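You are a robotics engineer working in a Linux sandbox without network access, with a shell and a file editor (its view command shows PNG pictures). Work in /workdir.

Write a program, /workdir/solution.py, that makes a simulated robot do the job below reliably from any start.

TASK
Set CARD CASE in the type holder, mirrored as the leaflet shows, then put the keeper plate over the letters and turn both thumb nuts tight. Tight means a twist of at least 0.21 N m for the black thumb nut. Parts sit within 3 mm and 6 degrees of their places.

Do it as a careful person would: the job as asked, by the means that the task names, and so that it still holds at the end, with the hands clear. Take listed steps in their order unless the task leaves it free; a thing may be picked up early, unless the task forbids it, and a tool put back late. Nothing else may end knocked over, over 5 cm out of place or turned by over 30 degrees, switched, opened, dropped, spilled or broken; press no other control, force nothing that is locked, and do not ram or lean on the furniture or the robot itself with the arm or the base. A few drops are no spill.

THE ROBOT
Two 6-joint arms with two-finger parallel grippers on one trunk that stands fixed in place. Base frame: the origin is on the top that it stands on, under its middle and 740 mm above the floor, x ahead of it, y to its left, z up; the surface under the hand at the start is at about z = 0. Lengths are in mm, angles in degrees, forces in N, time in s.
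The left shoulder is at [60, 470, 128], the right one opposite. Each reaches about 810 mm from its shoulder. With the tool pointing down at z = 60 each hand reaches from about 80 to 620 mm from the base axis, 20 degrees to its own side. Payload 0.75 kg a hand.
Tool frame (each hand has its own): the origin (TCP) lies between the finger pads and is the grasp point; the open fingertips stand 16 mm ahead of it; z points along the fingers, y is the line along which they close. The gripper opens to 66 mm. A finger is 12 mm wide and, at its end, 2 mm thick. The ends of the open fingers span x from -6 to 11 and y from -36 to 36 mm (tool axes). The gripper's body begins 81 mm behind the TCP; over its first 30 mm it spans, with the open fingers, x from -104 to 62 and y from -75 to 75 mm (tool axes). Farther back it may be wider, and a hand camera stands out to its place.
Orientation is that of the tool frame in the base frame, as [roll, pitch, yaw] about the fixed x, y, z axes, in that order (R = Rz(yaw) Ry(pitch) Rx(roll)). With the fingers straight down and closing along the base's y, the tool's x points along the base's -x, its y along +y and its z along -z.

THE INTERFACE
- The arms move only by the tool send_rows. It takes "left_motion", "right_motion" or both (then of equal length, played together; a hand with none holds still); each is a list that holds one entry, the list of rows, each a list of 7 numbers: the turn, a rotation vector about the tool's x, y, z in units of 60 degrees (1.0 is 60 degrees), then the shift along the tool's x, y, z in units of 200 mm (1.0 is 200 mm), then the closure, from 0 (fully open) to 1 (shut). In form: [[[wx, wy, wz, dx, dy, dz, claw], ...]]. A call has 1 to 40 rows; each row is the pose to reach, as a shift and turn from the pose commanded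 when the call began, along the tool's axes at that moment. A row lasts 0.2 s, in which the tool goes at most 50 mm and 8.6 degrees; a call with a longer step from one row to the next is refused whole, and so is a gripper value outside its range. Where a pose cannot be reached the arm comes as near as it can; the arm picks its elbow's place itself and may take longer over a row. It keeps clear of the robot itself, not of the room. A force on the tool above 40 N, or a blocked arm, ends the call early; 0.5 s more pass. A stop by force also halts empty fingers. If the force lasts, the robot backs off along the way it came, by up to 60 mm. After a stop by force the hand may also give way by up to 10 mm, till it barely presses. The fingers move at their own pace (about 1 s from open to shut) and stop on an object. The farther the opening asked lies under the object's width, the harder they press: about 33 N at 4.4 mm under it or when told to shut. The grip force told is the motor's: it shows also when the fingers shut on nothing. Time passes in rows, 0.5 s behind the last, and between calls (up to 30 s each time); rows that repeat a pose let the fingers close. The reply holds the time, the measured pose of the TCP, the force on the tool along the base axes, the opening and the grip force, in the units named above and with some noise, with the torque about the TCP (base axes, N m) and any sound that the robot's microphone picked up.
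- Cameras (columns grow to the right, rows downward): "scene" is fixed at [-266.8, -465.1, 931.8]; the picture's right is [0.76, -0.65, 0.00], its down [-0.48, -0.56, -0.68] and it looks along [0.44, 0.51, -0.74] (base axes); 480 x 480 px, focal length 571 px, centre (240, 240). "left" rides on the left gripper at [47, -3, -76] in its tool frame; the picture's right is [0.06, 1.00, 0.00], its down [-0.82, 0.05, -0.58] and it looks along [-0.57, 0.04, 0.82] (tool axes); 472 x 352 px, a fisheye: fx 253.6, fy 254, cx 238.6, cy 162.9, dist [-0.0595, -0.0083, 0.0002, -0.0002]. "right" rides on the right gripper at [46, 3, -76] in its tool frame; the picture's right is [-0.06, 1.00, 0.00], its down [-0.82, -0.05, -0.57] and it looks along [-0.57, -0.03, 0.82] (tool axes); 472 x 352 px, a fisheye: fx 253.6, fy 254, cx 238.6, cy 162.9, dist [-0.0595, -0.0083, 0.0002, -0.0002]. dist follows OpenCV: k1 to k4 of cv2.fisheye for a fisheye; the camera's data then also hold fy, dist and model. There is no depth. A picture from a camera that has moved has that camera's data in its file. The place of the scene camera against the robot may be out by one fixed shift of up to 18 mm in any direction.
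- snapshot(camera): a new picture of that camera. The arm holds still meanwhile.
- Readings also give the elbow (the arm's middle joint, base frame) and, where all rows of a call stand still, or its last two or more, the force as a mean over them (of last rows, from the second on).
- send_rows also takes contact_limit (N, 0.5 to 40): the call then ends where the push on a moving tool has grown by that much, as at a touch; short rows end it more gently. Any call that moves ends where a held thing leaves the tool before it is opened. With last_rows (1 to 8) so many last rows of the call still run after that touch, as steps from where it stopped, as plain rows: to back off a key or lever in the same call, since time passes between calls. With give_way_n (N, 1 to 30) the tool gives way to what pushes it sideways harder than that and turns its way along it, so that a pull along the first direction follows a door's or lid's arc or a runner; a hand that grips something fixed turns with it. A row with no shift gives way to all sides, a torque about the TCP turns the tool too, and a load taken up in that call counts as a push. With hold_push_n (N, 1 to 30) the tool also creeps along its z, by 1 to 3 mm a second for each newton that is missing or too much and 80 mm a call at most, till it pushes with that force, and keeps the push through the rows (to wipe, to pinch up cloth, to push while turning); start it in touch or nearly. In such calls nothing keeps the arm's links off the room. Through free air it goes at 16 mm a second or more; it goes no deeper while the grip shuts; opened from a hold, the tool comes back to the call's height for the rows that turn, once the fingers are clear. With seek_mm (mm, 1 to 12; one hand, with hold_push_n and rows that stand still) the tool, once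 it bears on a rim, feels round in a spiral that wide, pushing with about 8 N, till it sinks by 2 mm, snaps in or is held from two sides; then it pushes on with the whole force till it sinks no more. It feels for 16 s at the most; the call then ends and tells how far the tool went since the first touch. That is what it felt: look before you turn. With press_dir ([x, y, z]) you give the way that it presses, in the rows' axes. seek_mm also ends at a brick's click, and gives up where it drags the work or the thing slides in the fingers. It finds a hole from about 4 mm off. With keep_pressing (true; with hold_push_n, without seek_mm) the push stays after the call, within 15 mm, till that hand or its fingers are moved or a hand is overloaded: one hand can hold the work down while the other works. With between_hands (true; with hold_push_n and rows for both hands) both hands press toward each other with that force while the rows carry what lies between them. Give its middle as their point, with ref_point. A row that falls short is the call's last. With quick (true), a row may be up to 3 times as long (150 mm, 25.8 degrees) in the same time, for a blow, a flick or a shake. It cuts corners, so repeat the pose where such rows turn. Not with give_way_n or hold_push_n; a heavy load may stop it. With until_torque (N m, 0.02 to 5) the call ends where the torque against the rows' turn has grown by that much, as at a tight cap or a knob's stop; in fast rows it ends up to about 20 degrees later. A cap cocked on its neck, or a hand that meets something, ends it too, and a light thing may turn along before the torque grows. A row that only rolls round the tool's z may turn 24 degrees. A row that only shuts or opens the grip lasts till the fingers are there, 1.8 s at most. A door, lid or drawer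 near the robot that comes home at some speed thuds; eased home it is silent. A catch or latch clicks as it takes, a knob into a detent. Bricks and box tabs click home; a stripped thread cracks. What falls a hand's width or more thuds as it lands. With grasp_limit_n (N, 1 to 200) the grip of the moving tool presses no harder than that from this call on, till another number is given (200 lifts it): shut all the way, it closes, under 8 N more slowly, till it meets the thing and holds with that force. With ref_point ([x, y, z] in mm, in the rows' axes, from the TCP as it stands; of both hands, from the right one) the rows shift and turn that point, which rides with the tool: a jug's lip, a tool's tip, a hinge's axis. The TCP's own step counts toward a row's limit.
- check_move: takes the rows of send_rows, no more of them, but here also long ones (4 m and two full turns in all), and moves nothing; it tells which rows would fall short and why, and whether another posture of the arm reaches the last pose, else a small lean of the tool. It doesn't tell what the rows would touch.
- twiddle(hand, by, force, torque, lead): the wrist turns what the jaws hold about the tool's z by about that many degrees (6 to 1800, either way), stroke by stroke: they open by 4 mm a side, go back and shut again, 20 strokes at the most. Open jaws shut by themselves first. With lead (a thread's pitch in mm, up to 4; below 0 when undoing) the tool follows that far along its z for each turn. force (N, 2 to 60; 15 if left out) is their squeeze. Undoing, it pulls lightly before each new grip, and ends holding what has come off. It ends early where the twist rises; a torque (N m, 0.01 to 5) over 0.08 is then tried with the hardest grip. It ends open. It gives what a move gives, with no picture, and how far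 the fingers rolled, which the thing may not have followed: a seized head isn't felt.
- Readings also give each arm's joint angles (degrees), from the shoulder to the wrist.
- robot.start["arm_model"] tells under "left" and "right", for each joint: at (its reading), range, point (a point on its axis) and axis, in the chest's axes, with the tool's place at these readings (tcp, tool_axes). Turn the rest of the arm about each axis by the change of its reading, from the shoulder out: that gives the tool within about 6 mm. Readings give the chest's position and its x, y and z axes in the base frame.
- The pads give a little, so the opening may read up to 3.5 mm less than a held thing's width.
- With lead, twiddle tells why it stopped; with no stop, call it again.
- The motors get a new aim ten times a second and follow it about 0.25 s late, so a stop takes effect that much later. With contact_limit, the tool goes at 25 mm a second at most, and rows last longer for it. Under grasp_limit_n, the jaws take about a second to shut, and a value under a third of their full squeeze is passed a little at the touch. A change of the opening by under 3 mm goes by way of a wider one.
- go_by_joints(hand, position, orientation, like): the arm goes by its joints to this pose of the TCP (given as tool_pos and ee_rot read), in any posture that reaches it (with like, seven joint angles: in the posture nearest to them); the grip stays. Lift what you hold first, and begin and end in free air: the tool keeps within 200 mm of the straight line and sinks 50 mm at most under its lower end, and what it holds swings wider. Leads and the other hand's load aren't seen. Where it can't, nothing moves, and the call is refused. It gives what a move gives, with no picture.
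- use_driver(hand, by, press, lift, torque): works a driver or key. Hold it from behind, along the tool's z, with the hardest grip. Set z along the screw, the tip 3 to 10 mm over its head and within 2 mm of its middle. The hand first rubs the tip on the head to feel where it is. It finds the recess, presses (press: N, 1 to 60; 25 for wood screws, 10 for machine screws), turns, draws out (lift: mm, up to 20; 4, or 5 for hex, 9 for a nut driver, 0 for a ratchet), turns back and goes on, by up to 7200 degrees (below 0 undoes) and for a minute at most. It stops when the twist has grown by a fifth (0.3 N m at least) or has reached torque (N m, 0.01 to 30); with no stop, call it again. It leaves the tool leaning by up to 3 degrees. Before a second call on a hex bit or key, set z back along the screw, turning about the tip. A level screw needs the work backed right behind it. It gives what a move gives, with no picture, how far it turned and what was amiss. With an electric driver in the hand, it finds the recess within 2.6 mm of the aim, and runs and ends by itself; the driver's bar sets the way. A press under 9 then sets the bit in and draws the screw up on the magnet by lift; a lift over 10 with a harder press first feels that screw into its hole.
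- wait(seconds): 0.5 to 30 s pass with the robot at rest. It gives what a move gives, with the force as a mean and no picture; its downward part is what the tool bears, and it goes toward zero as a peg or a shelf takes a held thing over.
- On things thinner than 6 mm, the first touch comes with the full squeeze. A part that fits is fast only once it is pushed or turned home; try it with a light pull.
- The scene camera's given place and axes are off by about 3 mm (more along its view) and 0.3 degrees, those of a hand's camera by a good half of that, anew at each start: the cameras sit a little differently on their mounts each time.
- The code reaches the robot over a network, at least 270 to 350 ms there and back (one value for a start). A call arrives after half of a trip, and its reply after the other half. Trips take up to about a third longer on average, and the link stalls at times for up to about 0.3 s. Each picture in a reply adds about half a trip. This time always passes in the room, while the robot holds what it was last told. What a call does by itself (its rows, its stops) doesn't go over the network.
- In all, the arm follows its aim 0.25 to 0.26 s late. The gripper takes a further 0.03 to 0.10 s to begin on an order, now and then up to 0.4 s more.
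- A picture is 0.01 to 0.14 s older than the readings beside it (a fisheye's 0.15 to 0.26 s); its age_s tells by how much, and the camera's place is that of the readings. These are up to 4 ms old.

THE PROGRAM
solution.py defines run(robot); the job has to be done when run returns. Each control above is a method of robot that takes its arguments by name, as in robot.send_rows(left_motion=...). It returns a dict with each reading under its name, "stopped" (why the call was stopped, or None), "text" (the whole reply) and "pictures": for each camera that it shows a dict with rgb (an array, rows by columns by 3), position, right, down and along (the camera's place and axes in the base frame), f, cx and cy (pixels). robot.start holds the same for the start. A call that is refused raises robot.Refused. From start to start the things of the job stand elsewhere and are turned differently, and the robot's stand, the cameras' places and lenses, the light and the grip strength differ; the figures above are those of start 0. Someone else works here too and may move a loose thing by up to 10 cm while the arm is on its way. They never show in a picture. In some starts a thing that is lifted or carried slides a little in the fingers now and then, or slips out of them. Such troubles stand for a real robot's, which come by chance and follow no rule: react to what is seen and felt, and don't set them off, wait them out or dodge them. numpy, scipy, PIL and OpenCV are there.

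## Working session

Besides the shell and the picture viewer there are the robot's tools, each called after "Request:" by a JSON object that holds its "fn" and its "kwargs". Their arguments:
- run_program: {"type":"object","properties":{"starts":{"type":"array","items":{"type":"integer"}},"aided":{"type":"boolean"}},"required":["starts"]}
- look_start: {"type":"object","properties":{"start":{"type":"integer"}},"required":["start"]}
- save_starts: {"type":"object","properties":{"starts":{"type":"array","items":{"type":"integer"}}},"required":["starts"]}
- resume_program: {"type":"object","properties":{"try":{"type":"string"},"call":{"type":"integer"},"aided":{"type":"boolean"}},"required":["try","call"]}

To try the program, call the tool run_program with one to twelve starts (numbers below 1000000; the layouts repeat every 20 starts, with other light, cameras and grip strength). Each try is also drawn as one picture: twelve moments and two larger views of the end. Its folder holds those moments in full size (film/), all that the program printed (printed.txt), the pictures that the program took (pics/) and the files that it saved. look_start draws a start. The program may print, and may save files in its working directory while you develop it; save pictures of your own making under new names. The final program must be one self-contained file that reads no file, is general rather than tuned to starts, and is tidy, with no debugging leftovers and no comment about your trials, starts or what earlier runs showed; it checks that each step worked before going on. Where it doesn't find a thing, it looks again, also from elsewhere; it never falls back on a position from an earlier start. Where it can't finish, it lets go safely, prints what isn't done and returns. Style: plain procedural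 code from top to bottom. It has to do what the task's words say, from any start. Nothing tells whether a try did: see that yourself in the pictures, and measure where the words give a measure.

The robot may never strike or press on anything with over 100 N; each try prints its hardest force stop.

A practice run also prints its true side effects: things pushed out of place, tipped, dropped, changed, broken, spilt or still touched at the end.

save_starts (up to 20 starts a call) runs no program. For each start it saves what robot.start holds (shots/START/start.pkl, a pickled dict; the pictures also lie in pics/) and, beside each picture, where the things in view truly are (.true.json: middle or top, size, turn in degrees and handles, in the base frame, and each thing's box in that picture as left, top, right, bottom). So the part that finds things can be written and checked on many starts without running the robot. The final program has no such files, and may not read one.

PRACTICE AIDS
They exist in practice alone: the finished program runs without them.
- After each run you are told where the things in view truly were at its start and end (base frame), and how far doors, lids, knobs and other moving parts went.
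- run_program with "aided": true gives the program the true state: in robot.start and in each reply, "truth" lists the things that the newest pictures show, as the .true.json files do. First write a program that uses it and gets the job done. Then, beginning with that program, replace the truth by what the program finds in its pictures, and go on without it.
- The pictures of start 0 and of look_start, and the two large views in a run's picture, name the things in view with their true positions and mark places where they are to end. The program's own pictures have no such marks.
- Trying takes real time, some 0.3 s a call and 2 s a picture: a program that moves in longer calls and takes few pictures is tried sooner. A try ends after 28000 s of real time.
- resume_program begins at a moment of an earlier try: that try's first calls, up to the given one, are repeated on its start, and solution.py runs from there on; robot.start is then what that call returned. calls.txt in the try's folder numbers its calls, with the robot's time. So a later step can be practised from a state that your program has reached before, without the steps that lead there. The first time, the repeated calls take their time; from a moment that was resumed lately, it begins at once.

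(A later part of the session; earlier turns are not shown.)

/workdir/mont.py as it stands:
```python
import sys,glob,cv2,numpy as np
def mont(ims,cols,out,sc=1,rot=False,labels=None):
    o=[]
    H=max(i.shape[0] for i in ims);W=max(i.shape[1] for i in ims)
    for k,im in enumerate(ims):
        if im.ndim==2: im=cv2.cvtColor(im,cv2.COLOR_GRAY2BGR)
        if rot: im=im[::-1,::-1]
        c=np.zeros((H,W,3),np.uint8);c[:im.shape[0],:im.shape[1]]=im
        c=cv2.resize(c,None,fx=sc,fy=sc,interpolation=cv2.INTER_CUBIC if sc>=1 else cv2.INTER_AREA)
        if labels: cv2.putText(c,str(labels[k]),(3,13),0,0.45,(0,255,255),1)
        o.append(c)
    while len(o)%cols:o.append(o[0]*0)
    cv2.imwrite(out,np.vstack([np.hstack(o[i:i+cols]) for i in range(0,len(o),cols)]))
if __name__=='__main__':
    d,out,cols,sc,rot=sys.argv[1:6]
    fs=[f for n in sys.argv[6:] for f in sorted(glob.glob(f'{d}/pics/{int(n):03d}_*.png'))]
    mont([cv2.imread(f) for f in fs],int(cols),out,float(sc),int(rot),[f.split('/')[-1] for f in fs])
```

Request:
{"fn": "run_program", "kwargs": {"starts": [400101,410223,420347,430450,440565,450689,460713,470834,480956,491077,501198,511219], "aided": false}}

```text
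start 400101: the program ran to its end; ended at 1111 s after 584 calls; force stops 0; side effects: none; picture: runs/036_start400101/film.png
truly, at the start (base frame, mm): brass letter c block middle [331.0, 213.0, 13.0], turned 177.0 degrees; brass letter a block middle [182.0, 16.0, 13.0], turned -164.0 degrees; brass letter r block middle [296.0, 228.0, 13.0], turned -82.0 degrees; brass letter d block middle [316.0, -100.0, 13.0], turned 63.0 degrees; brass letter c block middle [188.0, -164.0, 13.0], turned -84.0 degrees; brass letter a block middle [344.0, 129.0, 13.0], turned -157.0 degrees; brass letter s block middle [160.0, 254.0, 13.0], turned 18.0 degrees; brass letter e block middle [393.0, 245.0, 13.0], turned 10.0 degrees; blue keeper plate middle [212.0, -297.0, 18.0], turned 1.0 degrees; black thumb nut middle [301.0, 424.0, 8.0], turned -161.0 degrees; black thumb nut middle [416.0, -247.0, 8.0], turned 104.0 degrees; brass letter p block middle [265.0, -175.0, 13.0], turned -85.0 degrees; leaflet middle [539.0, 78.0, 133.0], turned -97.0 degrees; brass letter n block middle [360.0, 285.0, 13.0], turned -94.0 degrees; plate rest middle [212.0, -297.0, 7.0], turned -90.0 degrees
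truly, at the end (base frame, mm): brass letter c block middle [295.0, 25.0, 19.0], turned -90.0 degrees; brass letter a block middle [265.0, 44.0, 19.0], turned -90.0 degrees; brass letter r block middle [295.0, 57.0, 19.0], turned -90.0 degrees; brass letter d block middle [295.0, 74.0, 19.0], turned -90.0 degrees; brass letter c block middle [265.0, 27.0, 19.0], turned -90.0 degrees; brass letter a block middle [295.0, 41.0, 19.0], turned -90.0 degrees; brass letter s block middle [265.0, 59.0, 19.0], turned -90.0 degrees; brass letter e block middle [265.0, 73.0, 19.0], turned -90.0 degrees; blue keeper plate middle [280.0, 50.0, 22.0], turned -90.0 degrees; black thumb nut middle [280.0, 110.0, 34.0], turned -141.0 degrees; black thumb nut middle [280.0, -10.0, 34.0], turned -156.0 degrees; plate rest middle [212.0, -297.0, 7.0], turned -90.0 degrees; brass letter n block middle [360.0, 285.0, 13.0], turned -94.0 degrees

start 410223: the program ran to its end; ended at 1425 s after 724 calls; force stops 0; side effects: none; picture: runs/036_start410223/film.png
truly, at the start (base frame, mm): brass letter c block middle [445.0, 260.0, 13.0], turned -84.0 degrees; brass letter a block middle [308.0, -103.0, 13.0], turned 90.0 degrees; brass letter r block middle [395.0, -67.0, 13.0], turned 152.0 degrees; brass letter d block middle [426.0, 50.0, 13.0], turned -171.0 degrees; brass letter c block middle [216.0, -241.0, 13.0], turned 67.0 degrees; brass letter a block middle [399.0, 125.0, 13.0], turned -97.0 degrees; brass letter s block middle [329.0, 370.0, 13.0], turned -102.0 degrees; brass letter e block middle [292.0, 284.0, 13.0], turned 27.0 degrees; blue keeper plate middle [446.0, -355.0, 18.0], turned -11.0 degrees; black thumb nut middle [509.0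, 227.0, 8.0], turned 149.0 degrees; black thumb nut middle [114.0, -268.0, 8.0], turned -51.0 degrees; brass letter p block middle [315.0, -225.0, 13.0], turned -85.0 degrees; brass letter n block middle [410.0, 235.0, 13.0], turned -94.0 degrees; plate rest middle [446.0, -355.0, 7.0], turned -102.0 degrees; leaflet middle [651.0, 16.0, 133.0], turned -90.0 degrees
truly, at the end (base frame, mm): brass letter c block middle [345.0, -25.0, 19.0], turned -90.0 degrees; brass letter a block middle [315.0, -6.0, 19.0], turned -90.0 degrees; brass letter r block middle [345.0, 7.0, 19.0], turned -90.0 degrees; brass letter d block middle [345.0, 24.0, 19.0], turned -90.0 degrees; brass letter c block middle [315.0, -23.0, 19.0], turned -90.0 degrees; brass letter a block middle [345.0, -9.0, 19.0], turned -90.0 degrees; brass letter s block middle [315.0, 9.0, 19.0], turned -90.0 degrees; brass letter e block middle [315.0, 23.0, 19.0], turned -90.0 degrees; blue keeper plate middle [330.0, 0.0, 22.0], turned 90.0 degrees; black thumb nut middle [330.0, 60.0, 34.0], turned -127.0 degrees; black thumb nut middle [330.0, -60.0, 34.0], turned -11.0 degrees; plate rest middle [446.0, -355.0, 7.0], turned -102.0 degrees; brass letter p block middle [315.0, -225.0, 13.0], turned -85.0 degrees; brass letter n block middle [410.0, 235.0, 13.0], turned -94.0 degrees

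start 420347: the program ran to its end; ended at 1258 s after 657 calls; force stops 0; side effects: none; picture: runs/036_start420347/film.png
truly, at the start (base frame, mm): brass letter c block middle [183.0, 190.0, 13.0], turned 101.0 degrees; brass letter a block middle [279.0, 231.0, 13.0], turned 153.0 degrees; brass letter r block middle [162.0, 259.0, 13.0], turned 59.0 degrees; brass letter d block middle [117.0, 51.0, 13.0], turned 170.0 degrees; brass letter c block middle [275.0, -132.0, 13.0], turned -154.0 degrees; brass letter a block middle [170.0, -174.0, 13.0], turned 76.0 degrees; brass letter s block middle [75.0, 93.0, 13.0], turned 28.0 degrees; brass letter e block middle [234.0, 296.0, 13.0], turned -171.0 degrees; blue keeper plate middle [134.0, -296.0, 18.0], turned 33.0 degrees; black thumb nut middle [181.0, -101.0, 8.0], turned 112.0 degrees; black thumb nut middle [339.0, 82.0, 8.0], turned 145.0 degrees; brass letter n block middle [310.0, 285.0, 13.0], turned -94.0 degrees; leaflet middle [504.0, 62.0, 133.0], turned -95.0 degrees; brass letter p block middle [215.0, -175.0, 13.0], turned -85.0 degrees; plate rest middle [134.0, -296.0, 7.0], turned -58.0 degrees
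truly, at the end (base frame, mm): brass letter c block middle [245.0, 25.0, 19.0], turned -90.0 degrees; brass letter a block middle [245.0, 41.0, 19.0], turned -90.0 degrees; brass letter r block middle [245.0, 57.0, 19.0], turned -90.0 degrees; brass letter d block middle [245.0, 74.0, 19.0], turned -90.0 degrees; brass letter c block middle [215.0, 27.0, 19.0], turned -90.0 degrees; brass letter a block middle [215.0, 44.0, 19.0], turned -90.0 degrees; brass letter s block middle [215.0, 59.0, 19.0], turned -90.0 degrees; brass letter e block middle [215.0, 73.0, 19.0], turned -90.0 degrees; blue keeper plate middle [230.0, 51.0, 22.0], turned -90.0 degrees; black thumb nut middle [230.0, -10.0, 34.0], turned 176.0 degrees; black thumb nut middle [230.0, 110.0, 34.0], turned -158.0 degrees; brass letter n block middle [310.0, 285.0, 13.0], turned -94.0 degrees; plate rest middle [134.0, -296.0, 7.0], turned -58.0 degrees

start 430450: the program ran to its end; ended at 1490 s after 805 calls; force stops 0; side effects: none; picture: runs/036_start430450/film.png
truly, at the start (base frame, mm): brass letter c block middle [125.0, 257.0, 13.0], turned 30.0 degrees; brass letter a block middle [270.0, 11.0, 13.0], turned 155.0 degrees; brass letter r block middle [247.0, 249.0, 13.0], turned -1.0 degrees; brass letter d block middle [430.0, 70.0, 13.0], turned 118.0 degrees; brass letter c block middle [134.0, -67.0, 13.0], turned 70.0 degrees; brass letter a block middle [458.0, -46.0, 13.0], turned -160.0 degrees; brass letter s block middle [249.0, -65.0, 13.0], turned 35.0 degrees; brass letter e block middle [126.0, 303.0, 13.0], turned -34.0 degrees; blue keeper plate middle [332.0, -226.0, 18.0], turned -11.0 degrees; black thumb nut middle [428.0, 228.0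, 8.0], turned -31.0 degrees; black thumb nut middle [481.0, 122.0, 8.0], turned -15.0 degrees; brass letter p block middle [315.0, -125.0, 13.0], turned -85.0 degrees; plate rest middle [332.0, -226.0, 7.0], turned -102.0 degrees; brass letter n block middle [410.0, 335.0, 13.0], turned -94.0 degrees; leaflet middle [642.0, 118.0, 133.0], turned -84.0 degrees
truly, at the end (base frame, mm): brass letter c block middle [345.0, 75.0, 19.0], turned -90.0 degrees; brass letter a block middle [345.0, 91.0, 19.0], turned -90.0 degrees; brass letter r block middle [345.0, 108.0, 19.0], turned -90.0 degrees; brass letter d block middle [345.0, 123.0, 19.0], turned -90.0 degrees; brass letter c block middle [315.0, 77.0, 19.0], turned -90.0 degrees; brass letter a block middle [315.0, 94.0, 19.0], turned -90.0 degrees; brass letter s block middle [315.0, 109.0, 19.0], turned -90.0 degrees; brass letter e block middle [315.0, 124.0, 19.0], turned -90.0 degrees; blue keeper plate middle [330.0, 100.0, 22.0], turned 90.0 degrees; black thumb nut middle [330.0, 160.0, 34.0], turned 21.0 degrees; black thumb nut middle [330.0, 40.0, 34.0], turned -6.0 degrees; brass letter n block middle [410.0, 335.0, 13.0], turned -94.0 degrees; plate rest middle [332.0, -226.0, 7.0], turned -102.0 degrees
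Step broken off: the fingers missed the letter.

start 440565: the program ran to its end; ended at 1511 s after 768 calls; force stops 0; side effects: none; picture: runs/036_start440565/film.png
truly, at the start (base frame, mm): brass letter c block middle [347.0, 329.0, 13.0], turned 17.0 degrees; brass letter a block middle [297.0, -144.0, 13.0], turned -104.0 degrees; brass letter r block middle [265.0, 191.0, 13.0], turned 54.0 degrees; brass letter d block middle [248.0, -96.0, 13.0], turned 41.0 degrees; brass letter c block middle [375.0, -217.0, 13.0], turned -94.0 degrees; brass letter a block middle [250.0, -351.0, 13.0], turned 45.0 degrees; brass letter s block middle [396.0, 273.0, 13.0], turned 121.0 degrees; brass letter e block middle [373.0, 134.0, 13.0], turned 41.0 degrees; blue keeper plate middle [360.0, -341.0, 18.0], turned -32.0 degrees; black thumb nut middle [209.0, 122.0, 8.0], turned 138.0 degrees; black thumb nut middle [153.0, -54.0, 8.0], turned -13.0 degrees; brass letter p block middle [315.0, -225.0, 13.0], turned -85.0 degrees; brass letter n block middle [410.0, 235.0, 13.0], turned -94.0 degrees; plate rest middle [360.0, -341.0, 7.0], turned -123.0 degrees; leaflet middle [642.0, 74.0, 133.0], turned -83.0 degrees
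truly, at the end (base frame, mm): brass letter c block middle [315.0, -22.0, 19.0], turned -90.0 degrees; brass letter a block middle [315.0, -5.0, 19.0], turned -90.0 degrees; brass letter r block middle [345.0, 9.0, 19.0], turned -90.0 degrees; brass letter d block middle [345.0, 25.0, 19.0], turned -90.0 degrees; brass letter c block middle [345.0, -25.0, 19.0], turned -90.0 degrees; brass letter a block middle [345.0, -7.0, 19.0], turned -90.0 degrees; brass letter s block middle [315.0, 11.0, 19.0], turned -90.0 degrees; brass letter e block middle [315.0, 24.0, 19.0], turned -90.0 degrees; blue keeper plate middle [330.0, 0.0, 22.0], turned 90.0 degrees; black thumb nut middle [330.0, 60.0, 34.0], turned -144.0 degrees; black thumb nut middle [330.0, -60.0, 34.0], turned 33.0 degrees; plate rest middle [360.0, -342.0, 7.0], turned -123.0 degrees; brass letter p block middle [315.0, -225.0, 13.0], turned -85.0 degrees; brass letter n block middle [410.0, 235.0, 13.0], turned -94.0 degrees
Step broken off: the fingers missed the letter.

start 450689: the program ran to its end; ended at 1169 s after 617 calls; force stops 0; side effects: none; picture: runs/036_start450689/film.png
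truly, at the start (base frame, mm): brass letter c block middle [265.0, 231.0, 13.0], turned 93.0 degrees; brass letter a block middle [113.0, 33.0, 13.0], turned -41.0 degrees; brass letter r block middle [189.0, 286.0, 13.0], turned -83.0 degrees; brass letter d block middle [403.0, -346.0, 13.0], turned 25.0 degrees; brass letter c block middle [322.0, -46.0, 13.0], turned 91.0 degrees; brass letter a block middle [340.0, 144.0, 13.0], turned 0.0 degrees; brass letter s block middle [197.0, 188.0, 13.0], turned -61.0 degrees; brass letter e block middle [154.0, 38.0, 13.0], turned -85.0 degrees; blue keeper plate middle [265.0, -250.0, 18.0], turned 8.0 degrees; black thumb nut middle [255.0, 344.0, 8.0], turned 171.0 degrees; black thumb nut middle [121.0, -97.0, 8.0], turned -95.0 degrees; brass letter n block middle [310.0, 285.0, 13.0], turned -94.0 degrees; leaflet middle [533.0, 116.0, 133.0], turned -85.0 degrees; brass letter p block middle [215.0, -175.0, 13.0], turned -85.0 degrees; plate rest middle [265.0, -250.0, 7.0], turned -83.0 degrees
truly, at the end (base frame, mm): brass letter c block middle [245.0, 25.0, 19.0], turned -90.0 degrees; brass letter a block middle [215.0, 44.0, 19.0], turned -91.0 degrees; brass letter r block middle [245.0, 57.0, 19.0], turned -90.0 degrees; brass letter d block middle [245.0, 74.0, 19.0], turned -90.0 degrees; brass letter c block middle [215.0, 27.0, 19.0], turned -90.0 degrees; brass letter a block middle [245.0, 41.0, 19.0], turned -90.0 degrees; brass letter s block middle [215.0, 59.0, 19.0], turned -91.0 degrees; brass letter e block middle [215.0, 73.0, 19.0], turned -91.0 degrees; blue keeper plate middle [230.0, 50.0, 22.0], turned -90.0 degrees; black thumb nut middle [230.0, 110.0, 34.0], turned -150.0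 degrees; black thumb nut middle [230.0, -10.0, 34.0], turned -42.0 degrees; brass letter n block middle [310.0, 285.0, 13.0], turned -94.0 degrees; plate rest middle [265.0, -250.0, 7.0], turned -83.0 degrees

start 460713: the program ran to its end; ended at 1204 s after 622 calls; force stops 0; side effects: none; picture: runs/036_start460713/film.png
truly, at the start (base frame, mm): brass letter c block middle [224.0, 425.0, 13.0], turned 50.0 degrees; brass letter a block middle [348.0, -65.0, 13.0], turned -15.0 degrees; brass letter r block middle [90.0, 106.0, 13.0], turned -28.0 degrees; brass letter d block middle [350.0, -153.0, 13.0], turned 164.0 degrees; brass letter c block middle [133.0, -138.0, 13.0], turned -102.0 degrees; brass letter a block middle [161.0, 12.0, 13.0], turned 125.0 degrees; brass letter s block middle [421.0, 170.0, 13.0], turned 110.0 degrees; brass letter e block middle [258.0, 281.0, 13.0], turned 41.0 degrees; blue keeper plate middle [339.0, -313.0, 18.0], turned 2.0 degrees; black thumb nut middle [418.0, -94.0, 8.0], turned -162.0 degrees; black thumb nut middle [333.0, -17.0, 8.0], turned -17.0 degrees; brass letter p block middle [265.0, -175.0, 13.0], turned -85.0 degrees; leaflet middle [589.0, -21.0, 133.0], turned -87.0 degrees; brass letter n block middle [360.0, 285.0, 13.0], turned -94.0 degrees; plate rest middle [339.0, -313.0, 7.0], turned -89.0 degrees
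truly, at the end (base frame, mm): brass letter c block middle [295.0, 25.0, 19.0], turned -90.0 degrees; brass letter a block middle [265.0, 44.0, 19.0], turned -90.0 degrees; brass letter r block middle [295.0, 57.0, 19.0], turned -90.0 degrees; brass letter d block middle [295.0, 74.0, 19.0], turned -90.0 degrees; brass letter c block middle [265.0, 27.0, 19.0], turned -90.0 degrees; brass letter a block middle [295.0, 41.0, 19.0], turned -90.0 degrees; brass letter s block middle [265.0, 59.0, 19.0], turned -90.0 degrees; brass letter e block middle [265.0, 74.0, 19.0], turned -90.0 degrees; blue keeper plate middle [280.0, 51.0, 22.0], turned -90.0 degrees; black thumb nut middle [280.0, -10.0, 34.0], turned -58.0 degrees; black thumb nut middle [280.0, 110.0, 34.0], turned 11.0 degrees; plate rest middle [339.0, -313.0, 7.0], turned -89.0 degrees; brass letter n block middle [360.0, 285.0, 13.0], turned -94.0 degrees

start 470834: the program ran to its end; ended at 1138 s after 593 calls; force stops 0; side effects: none; picture: runs/036_start470834/film.png
truly, at the start (base frame, mm): brass letter c block middle [169.0, 384.0, 13.0], turned 144.0 degrees; brass letter a block middle [39.0, 156.0, 13.0], turned 134.0 degrees; brass letter r block middle [282.0, 413.0, 13.0], turned -35.0 degrees; brass letter d block middle [345.0, 18.0, 13.0], turned 122.0 degrees; brass letter c block middle [322.0, -150.0, 13.0], turned -106.0 degrees; brass letter a block middle [149.0, 172.0, 13.0], turned 171.0 degrees; brass letter s block middle [154.0, -37.0, 13.0], turned -94.0 degrees; brass letter e block middle [81.0, 202.0, 13.0], turned -165.0 degrees; blue keeper plate middle [222.0, -257.0, 18.0], turned 12.0 degrees; black thumb nut middle [213.0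, 431.0, 8.0], turned 38.0 degrees; black thumb nut middle [420.0, -193.0, 8.0], turned 179.0 degrees; brass letter p block middle [215.0, -125.0, 13.0], turned -85.0 degrees; plate rest middle [222.0, -257.0, 7.0], turned -79.0 degrees; leaflet middle [540.0, 78.0, 133.0], turned -93.0 degrees; brass letter n block middle [310.0, 335.0, 13.0], turned -94.0 degrees
truly, at the end (base frame, mm): brass letter c block middle [245.0, 75.0, 19.0], turned -90.0 degrees; brass letter a block middle [215.0, 93.0, 19.0], turned -90.0 degrees; brass letter r block middle [245.0, 107.0, 19.0], turned -90.0 degrees; brass letter d block middle [245.0, 124.0, 19.0], turned -90.0 degrees; brass letter c block middle [215.0, 77.0, 19.0], turned -90.0 degrees; brass letter a block middle [245.0, 91.0, 19.0], turned -90.0 degrees; brass letter s block middle [215.0, 109.0, 19.0], turned -90.0 degrees; brass letter e block middle [215.0, 123.0, 19.0], turned -90.0 degrees; blue keeper plate middle [229.0, 100.0, 22.0], turned -90.0 degrees; black thumb nut middle [230.0, 160.0, 34.0], turned 61.0 degrees; black thumb nut middle [230.0, 40.0, 34.0], turned 68.0 degrees; brass letter n block middle [310.0, 335.0, 13.0], turned -94.0 degrees; plate rest middle [222.0, -257.0, 7.0], turned -79.0 degrees

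start 480956: the program ran to its end; ended at 1226 s after 647 calls; force stops 0; side effects: none; picture: runs/036_start480956/film.png
truly, at the start (base frame, mm): brass letter c block middle [290.0, 291.0, 13.0], turned -178.0 degrees; brass letter a block middle [316.0, 347.0, 13.0], turned 22.0 degrees; brass letter r block middle [452.0, 183.0, 13.0], turned 41.0 degrees; brass letter d block middle [354.0, -24.0, 13.0], turned -84.0 degrees; brass letter c block middle [410.0, 71.0, 13.0], turned 178.0 degrees; brass letter a block middle [189.0, 97.0, 13.0], turned 97.0 degrees; brass letter s block middle [262.0, 105.0, 13.0], turned 124.0 degrees; brass letter e block middle [351.0, 282.0, 13.0], turned 99.0 degrees; blue keeper plate middle [329.0, -250.0, 18.0], turned 9.0 degrees; black thumb nut middle [377.0, 223.0, 8.0], turned -58.0 degrees; black thumb nut middle [90.0, 157.0, 8.0], turned 161.0 degrees; brass letter n block middle [410.0, 335.0, 13.0], turned -94.0 degrees; brass letter p block middle [315.0, -125.0, 13.0], turned -85.0 degrees; plate rest middle [329.0, -250.0, 7.0], turned -82.0 degrees; leaflet middle [621.0, 165.0, 133.0], turned -80.0 degrees
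truly, at the end (base frame, mm): brass letter c block middle [345.0, 75.0, 19.0], turned -90.0 degrees; brass letter a block middle [345.0, 91.0, 19.0], turned -90.0 degrees; brass letter r block middle [345.0, 107.0, 19.0], turned -90.0 degrees; brass letter d block middle [345.0, 123.0, 19.0], turned -90.0 degrees; brass letter c block middle [315.0, 77.0, 19.0], turned -90.0 degrees; brass letter a block middle [315.0, 94.0, 19.0], turned -90.0 degrees; brass letter s block middle [315.0, 109.0, 19.0], turned -90.0 degrees; brass letter e block middle [315.0, 123.0, 19.0], turned -91.0 degrees; blue keeper plate middle [330.0, 101.0, 22.0], turned -90.0 degrees; black thumb nut middle [330.0, 40.0, 34.0], turned -4.0 degrees; black thumb nut middle [330.0, 160.0, 34.0], turned -89.0 degrees; brass letter n block middle [410.0, 335.0, 13.0], turned -94.0 degrees; plate rest middle [329.0, -250.0, 7.0], turned -82.0 degrees
Step broken off: the letter is not where it was.

start 491077: the program ran to its end; ended at 1294 s after 724 calls; force stops 0; side effects: none; picture: runs/036_start491077/film.png
truly, at the start (base frame, mm): brass letter c block middle [364.0, 169.0, 13.0], turned -119.0 degrees; brass letter a block middle [284.0, 455.0, 13.0], turned -47.0 degrees; brass letter r block middle [185.0, 286.0, 13.0], turned -46.0 degrees; brass letter d block middle [249.0, -81.0, 13.0], turned -94.0 degrees; brass letter c block middle [403.0, 115.0, 13.0], turned -169.0 degrees; brass letter a block middle [45.0, -159.0, 13.0], turned -27.0 degrees; brass letter s block middle [234.0, 174.0, 13.0], turned -168.0 degrees; brass letter e block middle [75.0, 166.0, 13.0], turned -80.0 degrees; blue keeper plate middle [282.0, -245.0, 18.0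], turned -14.0 degrees; black thumb nut middle [172.0, 92.0, 8.0], turned -90.0 degrees; black thumb nut middle [341.0, -112.0, 8.0], turned -104.0 degrees; brass letter p block middle [265.0, -175.0, 13.0], turned -85.0 degrees; leaflet middle [576.0, -9.0, 133.0], turned -92.0 degrees; brass letter n block middle [360.0, 285.0, 13.0], turned -94.0 degrees; plate rest middle [282.0, -245.0, 7.0], turned -105.0 degrees
truly, at the end (base frame, mm): brass letter c block middle [295.0, 25.0, 19.0], turned -90.0 degrees; brass letter a block middle [295.0, 41.0, 19.0], turned -90.0 degrees; brass letter r block middle [295.0, 58.0, 19.0], turned -90.0 degrees; brass letter d block middle [295.0, 74.0, 19.0], turned -90.0 degrees; brass letter c block middle [265.0, 27.0, 19.0], turned -90.0 degrees; brass letter a block middle [265.0, 44.0, 19.0], turned -90.0 degrees; brass letter s block middle [265.0, 59.0, 19.0], turned -90.0 degrees; brass letter e block middle [265.0, 73.0, 19.0], turned -89.0 degrees; blue keeper plate middle [280.0, 50.0, 22.0], turned 90.0 degrees; black thumb nut middle [280.0, 110.0, 34.0], turned -7.0 degrees; black thumb nut middle [280.0, -10.0, 34.0], turned -30.0 degrees; brass letter n block middle [360.0, 285.0, 13.0], turned -94.0 degrees; plate rest middle [282.0, -246.0, 7.0], turned -105.0 degrees
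Step broken off: the left arm was stopped on its way.
Step broken off: the left arm was stopped on its way.

start 501198: the program ran to its end; ended at 1177 s after 621 calls; force stops 0; side effects: none; picture: runs/036_start501198/film.png
truly, at the start (base frame, mm): brass letter c block middle [289.0, 334.0, 13.0], turned -131.0 degrees; brass letter a block middle [165.0, -21.0, 13.0], turned 140.0 degrees; brass letter r block middle [167.0, 125.0, 13.0], turned -82.0 degrees; brass letter d block middle [251.0, 40.0, 13.0], turned -64.0 degrees; brass letter c block middle [130.0, -131.0, 13.0], turned 113.0 degrees; brass letter a block middle [419.0, 35.0, 13.0], turned 35.0 degrees; brass letter s block middle [177.0, 73.0, 13.0], turned -11.0 degrees; brass letter e block middle [319.0, 295.0, 13.0], turned 158.0 degrees; blue keeper plate middle [299.0, -301.0, 18.0], turned -7.0 degrees; black thumb nut middle [375.0, -155.0, 8.0], turned 134.0 degrees; black thumb nut middle [412.0, 109.0, 8.0], turned 59.0 degrees; brass letter p block middle [315.0, -225.0, 13.0], turned -85.0 degrees; plate rest middle [299.0, -301.0, 7.0], turned -98.0 degrees; brass letter n block middle [410.0, 235.0, 13.0], turned -94.0 degrees; leaflet middle [638.0, -13.0, 133.0], turned -87.0 degrees
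truly, at the end (base frame, mm): brass letter c block middle [345.0, -25.0, 19.0], turned -90.0 degrees; brass letter a block middle [345.0, -9.0, 19.0], turned -90.0 degrees; brass letter r block middle [345.0, 7.0, 19.0], turned -90.0 degrees; brass letter d block middle [345.0, 24.0, 19.0], turned -90.0 degrees; brass letter c block middle [315.0, -23.0, 19.0], turned -90.0 degrees; brass letter a block middle [315.0, -7.0, 19.0], turned -90.0 degrees; brass letter s block middle [315.0, 9.0, 19.0], turned -90.0 degrees; brass letter e block middle [315.0, 24.0, 19.0], turned -90.0 degrees; blue keeper plate middle [330.0, 0.0, 22.0], turned 90.0 degrees; black thumb nut middle [330.0, -60.0, 34.0], turned -144.0 degrees; black thumb nut middle [330.0, 60.0, 34.0], turned 116.0 degrees; plate rest middle [299.0, -301.0, 7.0], turned -98.0 degrees; brass letter p block middle [315.0, -225.0, 13.0], turned -85.0 degrees; brass letter n block middle [410.0, 235.0, 13.0], turned -94.0 degrees

start 511219: the program ran to its end; ended at 1583 s after 793 calls; force stops 0; side effects: none; picture: runs/036_start511219/film.png
truly, at the start (base frame, mm): brass letter c block middle [256.0, 461.0, 13.0], turned -77.0 degrees; brass letter a block middle [77.0, 8.0, 13.0], turned 36.0 degrees; brass letter r block middle [58.0, 315.0, 13.0], turned 178.0 degrees; brass letter d block middle [294.0, 147.0, 13.0], turned 68.0 degrees; brass letter c block middle [117.0, 2.0, 13.0], turned -170.0 degrees; brass letter a block middle [108.0, -120.0, 13.0], turned -151.0 degrees; brass letter s block middle [251.0, 224.0, 13.0], turned -166.0 degrees; brass letter e block middle [65.0, 217.0, 13.0], turned -91.0 degrees; blue keeper plate middle [279.0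, -248.0, 18.0], turned -7.0 degrees; black thumb nut middle [330.0, -40.0, 8.0], turned -100.0 degrees; black thumb nut middle [283.0, 66.0, 8.0], turned -93.0 degrees; plate rest middle [279.0, -248.0, 7.0], turned -98.0 degrees; brass letter n block middle [260.0, 335.0, 13.0], turned -94.0 degrees
truly, at the end (base frame, mm): brass letter c block middle [195.0, 75.0, 19.0], turned -90.0 degrees; brass letter a block middle [195.0, 91.0, 19.0], turned -90.0 degrees; brass letter r block middle [195.0, 107.0, 19.0], turned -90.0 degrees; brass letter d block middle [195.0, 124.0, 19.0], turned -90.0 degrees; brass letter c block middle [165.0, 77.0, 19.0], turned -90.0 degrees; brass letter a block middle [165.0, 94.0, 19.0], turned -90.0 degrees; brass letter s block middle [165.0, 109.0, 19.0], turned -90.0 degrees; brass letter e block middle [165.0, 123.0, 19.0], turned -90.0 degrees; blue keeper plate middle [180.0, 101.0, 22.0], turned 90.0 degrees; black thumb nut middle [180.0, 40.0, 34.0], turned -48.0 degrees; black thumb nut middle [180.0, 160.0, 34.0], turned -32.0 degrees; brass letter n block middle [260.0, 335.0, 13.0], turned -94.0 degrees; plate rest middle [279.0, -248.0, 7.0], turned -98.0 degrees
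Step broken off: the left arm was stopped on its way.
```

```bash
cd /workdir && cmp solution.py solution_v9.py && echo same && wc -l solution.py && ls -d */036_* 036_* 2>/dev/null; cat nth.py
```

```text
same
1813 solution.py
runs/036_start400101
runs/036_start410223
runs/036_start420347
runs/036_start430450
runs/036_start440565
runs/036_start450689
runs/036_start460713
runs/036_start470834
runs/036_start480956
runs/036_start491077
runs/036_start501198
runs/036_start511219
import sys,glob,cv2
from mont import mont
d=sys.argv[1]; fs=sorted([f for f in glob.glob(f'runs/{d}/pics/*.png') if not f.split('/')[-1].startswith('000_')],key=lambda f:int(f.split('/')[-1].split('_')[0]))
ns=[int(a) for a in sys.argv[4:]]
mont([cv2.imread(fs[n-1]) for n in ns],int(sys.argv[2]),'cmp.png',float(sys.argv[3]),0,[f'{n} '+fs[n-1].split('/')[-1] for n in ns])
```

```bash
cd /workdir && for d in $(find . -maxdepth 3 -type d -name '036_*' | sort); do echo "== $d"; cat $d/printed.txt; ls $d | tr '\n' ' '; echo; done
```

```text
== ./runs/036_start400101
calls.txt film film.png pics printed.txt solution.py 
== ./runs/036_start410223
calls.txt film film.png pics printed.txt solution.py 
== ./runs/036_start420347
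calls.txt film film.png pics printed.txt solution.py 
== ./runs/036_start430450
Step broken off: the fingers missed the letter.
calls.txt film film.png pics printed.txt solution.py 
== ./runs/036_start440565
Step broken off: the fingers missed the letter.
calls.txt film film.png pics printed.txt solution.py 
== ./runs/036_start450689
calls.txt film film.png pics printed.txt solution.py 
== ./runs/036_start460713
calls.txt film film.png pics printed.txt solution.py 
== ./runs/036_start470834
calls.txt film film.png pics printed.txt solution.py 
== ./runs/036_start480956
Step broken off: the letter is not where it was.
calls.txt film film.png pics printed.txt solution.py 
== ./runs/036_start491077
Step broken off: the left arm was stopped on its way.
Step broken off: the left arm was stopped on its way.
calls.txt film film.png pics printed.txt solution.py 
== ./runs/036_start501198
calls.txt film film.png pics printed.txt solution.py 
== ./runs/036_start511219
Step broken off: the left arm was stopped on its way.
calls.txt film film.png pics printed.txt solution.py 
```

```bash
cd /workdir && for s in 491077 511219 430450 440565 480956; do echo "== $s"; wc -l runs/036_start$s/calls.txt; ls runs/036_start$s/pics/*.png | wc -l; grep -n -i -E "stop|left the|thud|slip|sound" runs/036_start$s/calls.txt | cut -c1-260; done; head -20 runs/036_start491077/calls.txt | cut -c1-220
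```

```text
== 491077
724 runs/036_start491077/calls.txt
115
== 511219
793 runs/036_start511219/calls.txt
132
== 430450
805 runs/036_start430450/calls.txt
120
== 440565
768 runs/036_start440565/calls.txt
110
== 480956
647 runs/036_start480956/calls.txt
98
1 5.9 s send_rows
2 9.5 s send_rows
3 9.8 s snapshot
4 12.6 s send_rows
5 12.9 s snapshot
6 15.2 s send_rows
7 15.5 s snapshot
8 17.9 s send_rows
9 18.2 s snapshot
10 20.8 s send_rows
11 21.1 s snapshot
12 23.5 s send_rows
13 27.8 s send_rows
14 28.1 s snapshot
15 30.8 s send_rows
16 31.2 s snapshot
17 33.5 s send_rows
18 33.8 s snapshot
19 36.2 s send_rows
20 36.5 s snapshot
```

```bash
cd /workdir && grep -n -B30 -A8 "the fingers missed the letter" solution.py; grep -n -B22 -A4 "is not where it was" solution.py | head -90
```

```text
1181-        if gap(others, points).min() > 1.5 and points[:, 2].min() > -2:
1182-            return opening
1183-    return None
1184-
1185-
1186-def check_load(arm, view=None):
1187-    """Measures how the thing lies in the fingers now, and returns that."""
1188-    load = arm["load"]
1189-    held = in_hand(view or look(arm), load["thing"], load["held"]) if load["upright"] else load["held"]
1190-    if held is None or arm["width"] < 8:
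1191-        raise Setback(f"the {load['thing']['sort']} is not in the fingers as it should be")
1192-    load["held"] = held
1193-    return held
1194-
1195-
1196-def pick(world, arm, thing, grips):
1197-    """Lifts the thing with the first grip that the arm can take. Returns whether there was one."""
1198-    for grip in grips:
1199-        goal, opening = thing["pose"] @ grip["pose"], opening_for(thing, grip, standing(world, thing))
1200-        if opening and travel(world, arm, above(goal, HOVER), [goal], opening):
1201-            thing["sure"] = locate(look(arm), thing) and angle_between(goal, thing["pose"] @ grip["pose"]) < 45
1202-            if not thing["sure"]:
1203:                raise Setback(f"the {thing['sort']} is not where it was")
1204-            goal = thing["pose"] @ grip["pose"]
1205-            if allowed(arm, around(goal, 3)):
1206-                break
1207-    else:
--
1250-        places = [shift(x, y) @ turn("z", yaw) @ rest for yaw in range(0, 360, 30)]
1251-        places = [place for place in places if not backward(thing["kind"], place, 0.4)]
1252-        for place in sorted(places, key=lambda place: abs(joints(holds[-1][0], place @ holds[-1][1])[5])):
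1253-            if all(room(world, arm, above(place @ hold, height)) > 25
1254-                   for arm, hold in holds for height in (HOVER + 20, 0)):
1255-                return place
1256-    return None
1257-
1258-
1259-def put_down(world, arm, place):
1260-    """Sets the held thing on the table and notes how it lies there."""
1261-    thing, upright = arm["load"]["thing"], arm["load"]["upright"]
1262-    goal = place @ inv(arm["load"]["held"])
1263-    if not travel(world, arm, above(goal, HOVER), [above(goal, 5)]):
1264-        raise Setback("there is no way to the free place")
1265-    goal = place @ inv(check_load(arm))
1266-    glide(arm, above(goal, 6))
1267-    glide(arm, above(goal, -1.5), pace=3, free=False)
1268-    thing["pose"] = level(tool(arm) @ arm["load"]["held"] @ shift(z=thing["middle"]), 0)
1269-    let_go(arm)
1270-    thing["sure"] = upright
1271-    if not upright and not examine(world, thing):
1272:        raise Setback(f"the {thing['sort']} is not where it was put")
1273-
1274-
1275-def move_aside(world, thing, rest, *next_holds):
1276-    """Carries the thing to a free place where it can then be taken by any given (arm, grip)."""
```

```bash
cd /workdir && sed -n 1205,1235p solution.py; grep -n -B14 -A3 "was stopped on its way" solution.py; cat mont.py; for s in 491077; do ls runs/036_start$s/pics/*.png | xargs -n1 basename | sort -n | tr '\n' ' '; done
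```

```text
            if allowed(arm, around(goal, 3)):
                break
    else:
        return False
    thing["sure"], upright = False, thing["sort"] == "plate" or on_its_foot(thing)
    near = shift(*18 * thing["pose"][:3, 2]) @ goal if thing["sort"] == "plate" else above(goal, 18)
    glide(arm, above(near, 17), near)
    settle(arm, near, 2.0)
    glide(arm, goal, pace=6)
    settle(arm, goal)
    if upright and thing["sort"] == "nut":
        seen = in_hand(look(arm), thing, inv(tool(arm)) @ thing["pose"])
        if seen is not None:
            thing["pose"][:3, 3] += np.clip((tool(arm) @ seen - thing["pose"])[:3, 3], -4, 4)
            goal = thing["pose"] @ grip["pose"]
            settle(arm, goal, 1.5)
    set_fingers(arm, 0.0, grasp_limit_n=200)
    held = inv(grip["pose"])
    held[[0, 2], 3] = (inv(tool(arm)) @ thing["pose"])[[0, 2], 3]
    if abs(arm["width"] + 1.1 - grip["width"]) > (2.0 if upright else 6.0):
        raise Setback(f"the fingers missed the {thing['sort']}")
    arm["load"] = {"thing": thing, "held": held, "upright": upright}
    glide(arm, above(goal, HOVER + 5))
    return True


def let_go(arm, by=12.0):
    """Opens the fingers and draws the hand up."""
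    set_fingers(arm, arm["width"] + by)
    arm["load"] = None
    glide(arm, above(tool(arm), 18), pace=5)
319-    path = []
320-    for t in np.arange(1, count + 1) / count:
321-        t = 0.5 * t + 0.5 * t * t * (3 - 2 * t)
322-        path.append(forward(arm, qa + t * (qb - qa)))
323-        path[-1][:3, 3] = a[:3, 3] + t * (b[:3, 3] - a[:3, 3])
324-    return path
325-
326-
327-def lines(arm, poses, pace=30.0):
328-    return [pose for a, b in zip(poses, poses[1:]) for pose in line(arm, a, b, pace)]
329-
330-
331-def glide(arm, *poses, pace=10.0, **options):
332-    if not follow(arm, lines(arm, [tool(arm), *poses], pace), **options):
333:        raise Setback(f"the {arm['name']} arm was stopped on its way")
334-
335-
336-def settle(arm, pose, within=1.0):
--
418-    """Goes to the goal if it, and the poses to be taken next, are clear. Returns whether it did."""
419-    if min(room(world, arm, pose) for pose in (goal, *then)) < 10:
420-        return False
421-    for other in world["arms"]:
422-        if other is not arm and not other["parked"]:
423-            park(world, other)
424-    path = route(world, arm, goal)
425-    if opening is not None:
426-        arm["opening"] = opening
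427-    margins = [near for pose in then for near in around(pose, 5)]
428-    if path is None or not allowed(arm, path[::-1 - len(path) // 25][::-1] + margins):
429-        return False
430-    arm["parked"] = False
431-    if not follow(arm, path):
432:        raise Setback(f"the {arm['name']} arm was stopped on its way")
433-    return True
434-
435-
import sys,glob,cv2,numpy as np
def mont(ims,cols,out,sc=1,rot=False,labels=None):
    o=[]
    H=max(i.shape[0] for i in ims);W=max(i.shape[1] for i in ims)
    for k,im in enumerate(ims):
        if im.ndim==2: im=cv2.cvtColor(im,cv2.COLOR_GRAY2BGR)
        if rot: im=im[::-1,::-1]
        c=np.zeros((H,W,3),np.uint8);c[:im.shape[0],:im.shape[1]]=im
        c=cv2.resize(c,None,fx=sc,fy=sc,interpolation=cv2.INTER_CUBIC if sc>=1 else cv2.INTER_AREA)
        if labels: cv2.putText(c,str(labels[k]),(3,13),0,0.45,(0,255,255),1)
        o.append(c)
    while len(o)%cols:o.append(o[0]*0)
    cv2.imwrite(out,np.vstack([np.hstack(o[i:i+cols]) for i in range(0,len(o),cols)]))
if __name__=='__main__':
    d,out,cols,sc,rot=sys.argv[1:6]
    fs=[f for n in sys.argv[6:] for f in sorted(glob.glob(f'{d}/pics/{int(n):03d}_*.png'))]
    mont([cv2.imread(f) for f in fs],int(cols),out,float(sc),int(rot),[f.split('/')[-1] for f in fs])
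000_left.png 000_right.png 000_scene.png 004_left.png 007_left.png 009_left.png 012_left.png 014_left.png 018_right.png 021_right.png 023_right.png 026_right.png 028_right.png 035_left.png 038_left.png 042_left.png 045_left.png 049_left.png 053_left.png 057_left.png 064_right.png 067_right.png 071_right.png 075_right.png 079_right.png 082_right.png 086_right.png 090_right.png 094_right.png 097_right.png 101_right.png 104_right.png 109_left.png 113_left.png 116_left.png 119_left.png 123_left.png 126_left.png 129_left.png 133_left.png 136_left.png 150_left.png 163_left.png 167_left.png 179_left.png 181_left.png 184_left.png 186_left.png 188_left.png 191_right.png 194_right.png 196_right.png 198_right.png 200_right.png 205_left.png 208_left.png 211_left.png 216_right.png 220_left.png 224_left.png 227_left.png 237_left.png 249_left.png 252_left.png 263_left.png 265_left.png 267_left.png 269_left.png 271_left.png 275_right.png 277_right.png 279_right.png 281_right.png 283_right.png 288_left.png 291_left.png 294_left.png 299_right.png 303_left.png 306_left.png 309_left.png 319_left.png 333_left.png 336_left.png 349_left.png 360_left.png 363_left.png 374_left.png 385_left.png 391_right.png 399_right.png 409_left.png 421_left.png 432_left.png 435_left.png 444_left.png 455_left.png 458_left.png 467_left.png 479_left.png 482_left.png 485_left.png 489_right.png 499_right.png 513_right.png 518_left.png 522_left.png 526_left.png 532_left.png 638_left.png 643_right.png 649_right.png 653_right.png 659_right.png 783_right.png 
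```

```bash
cd /workdir && python3 nth.py 036_start491077 10 0.4 $(seq 13 112) && cp cmp.png cmp_491077.png; python3 nth.py 036_start511219 10 0.4 $(seq 13 129) && cp cmp.png cmp_511219.png
```

```text
(no output)
```

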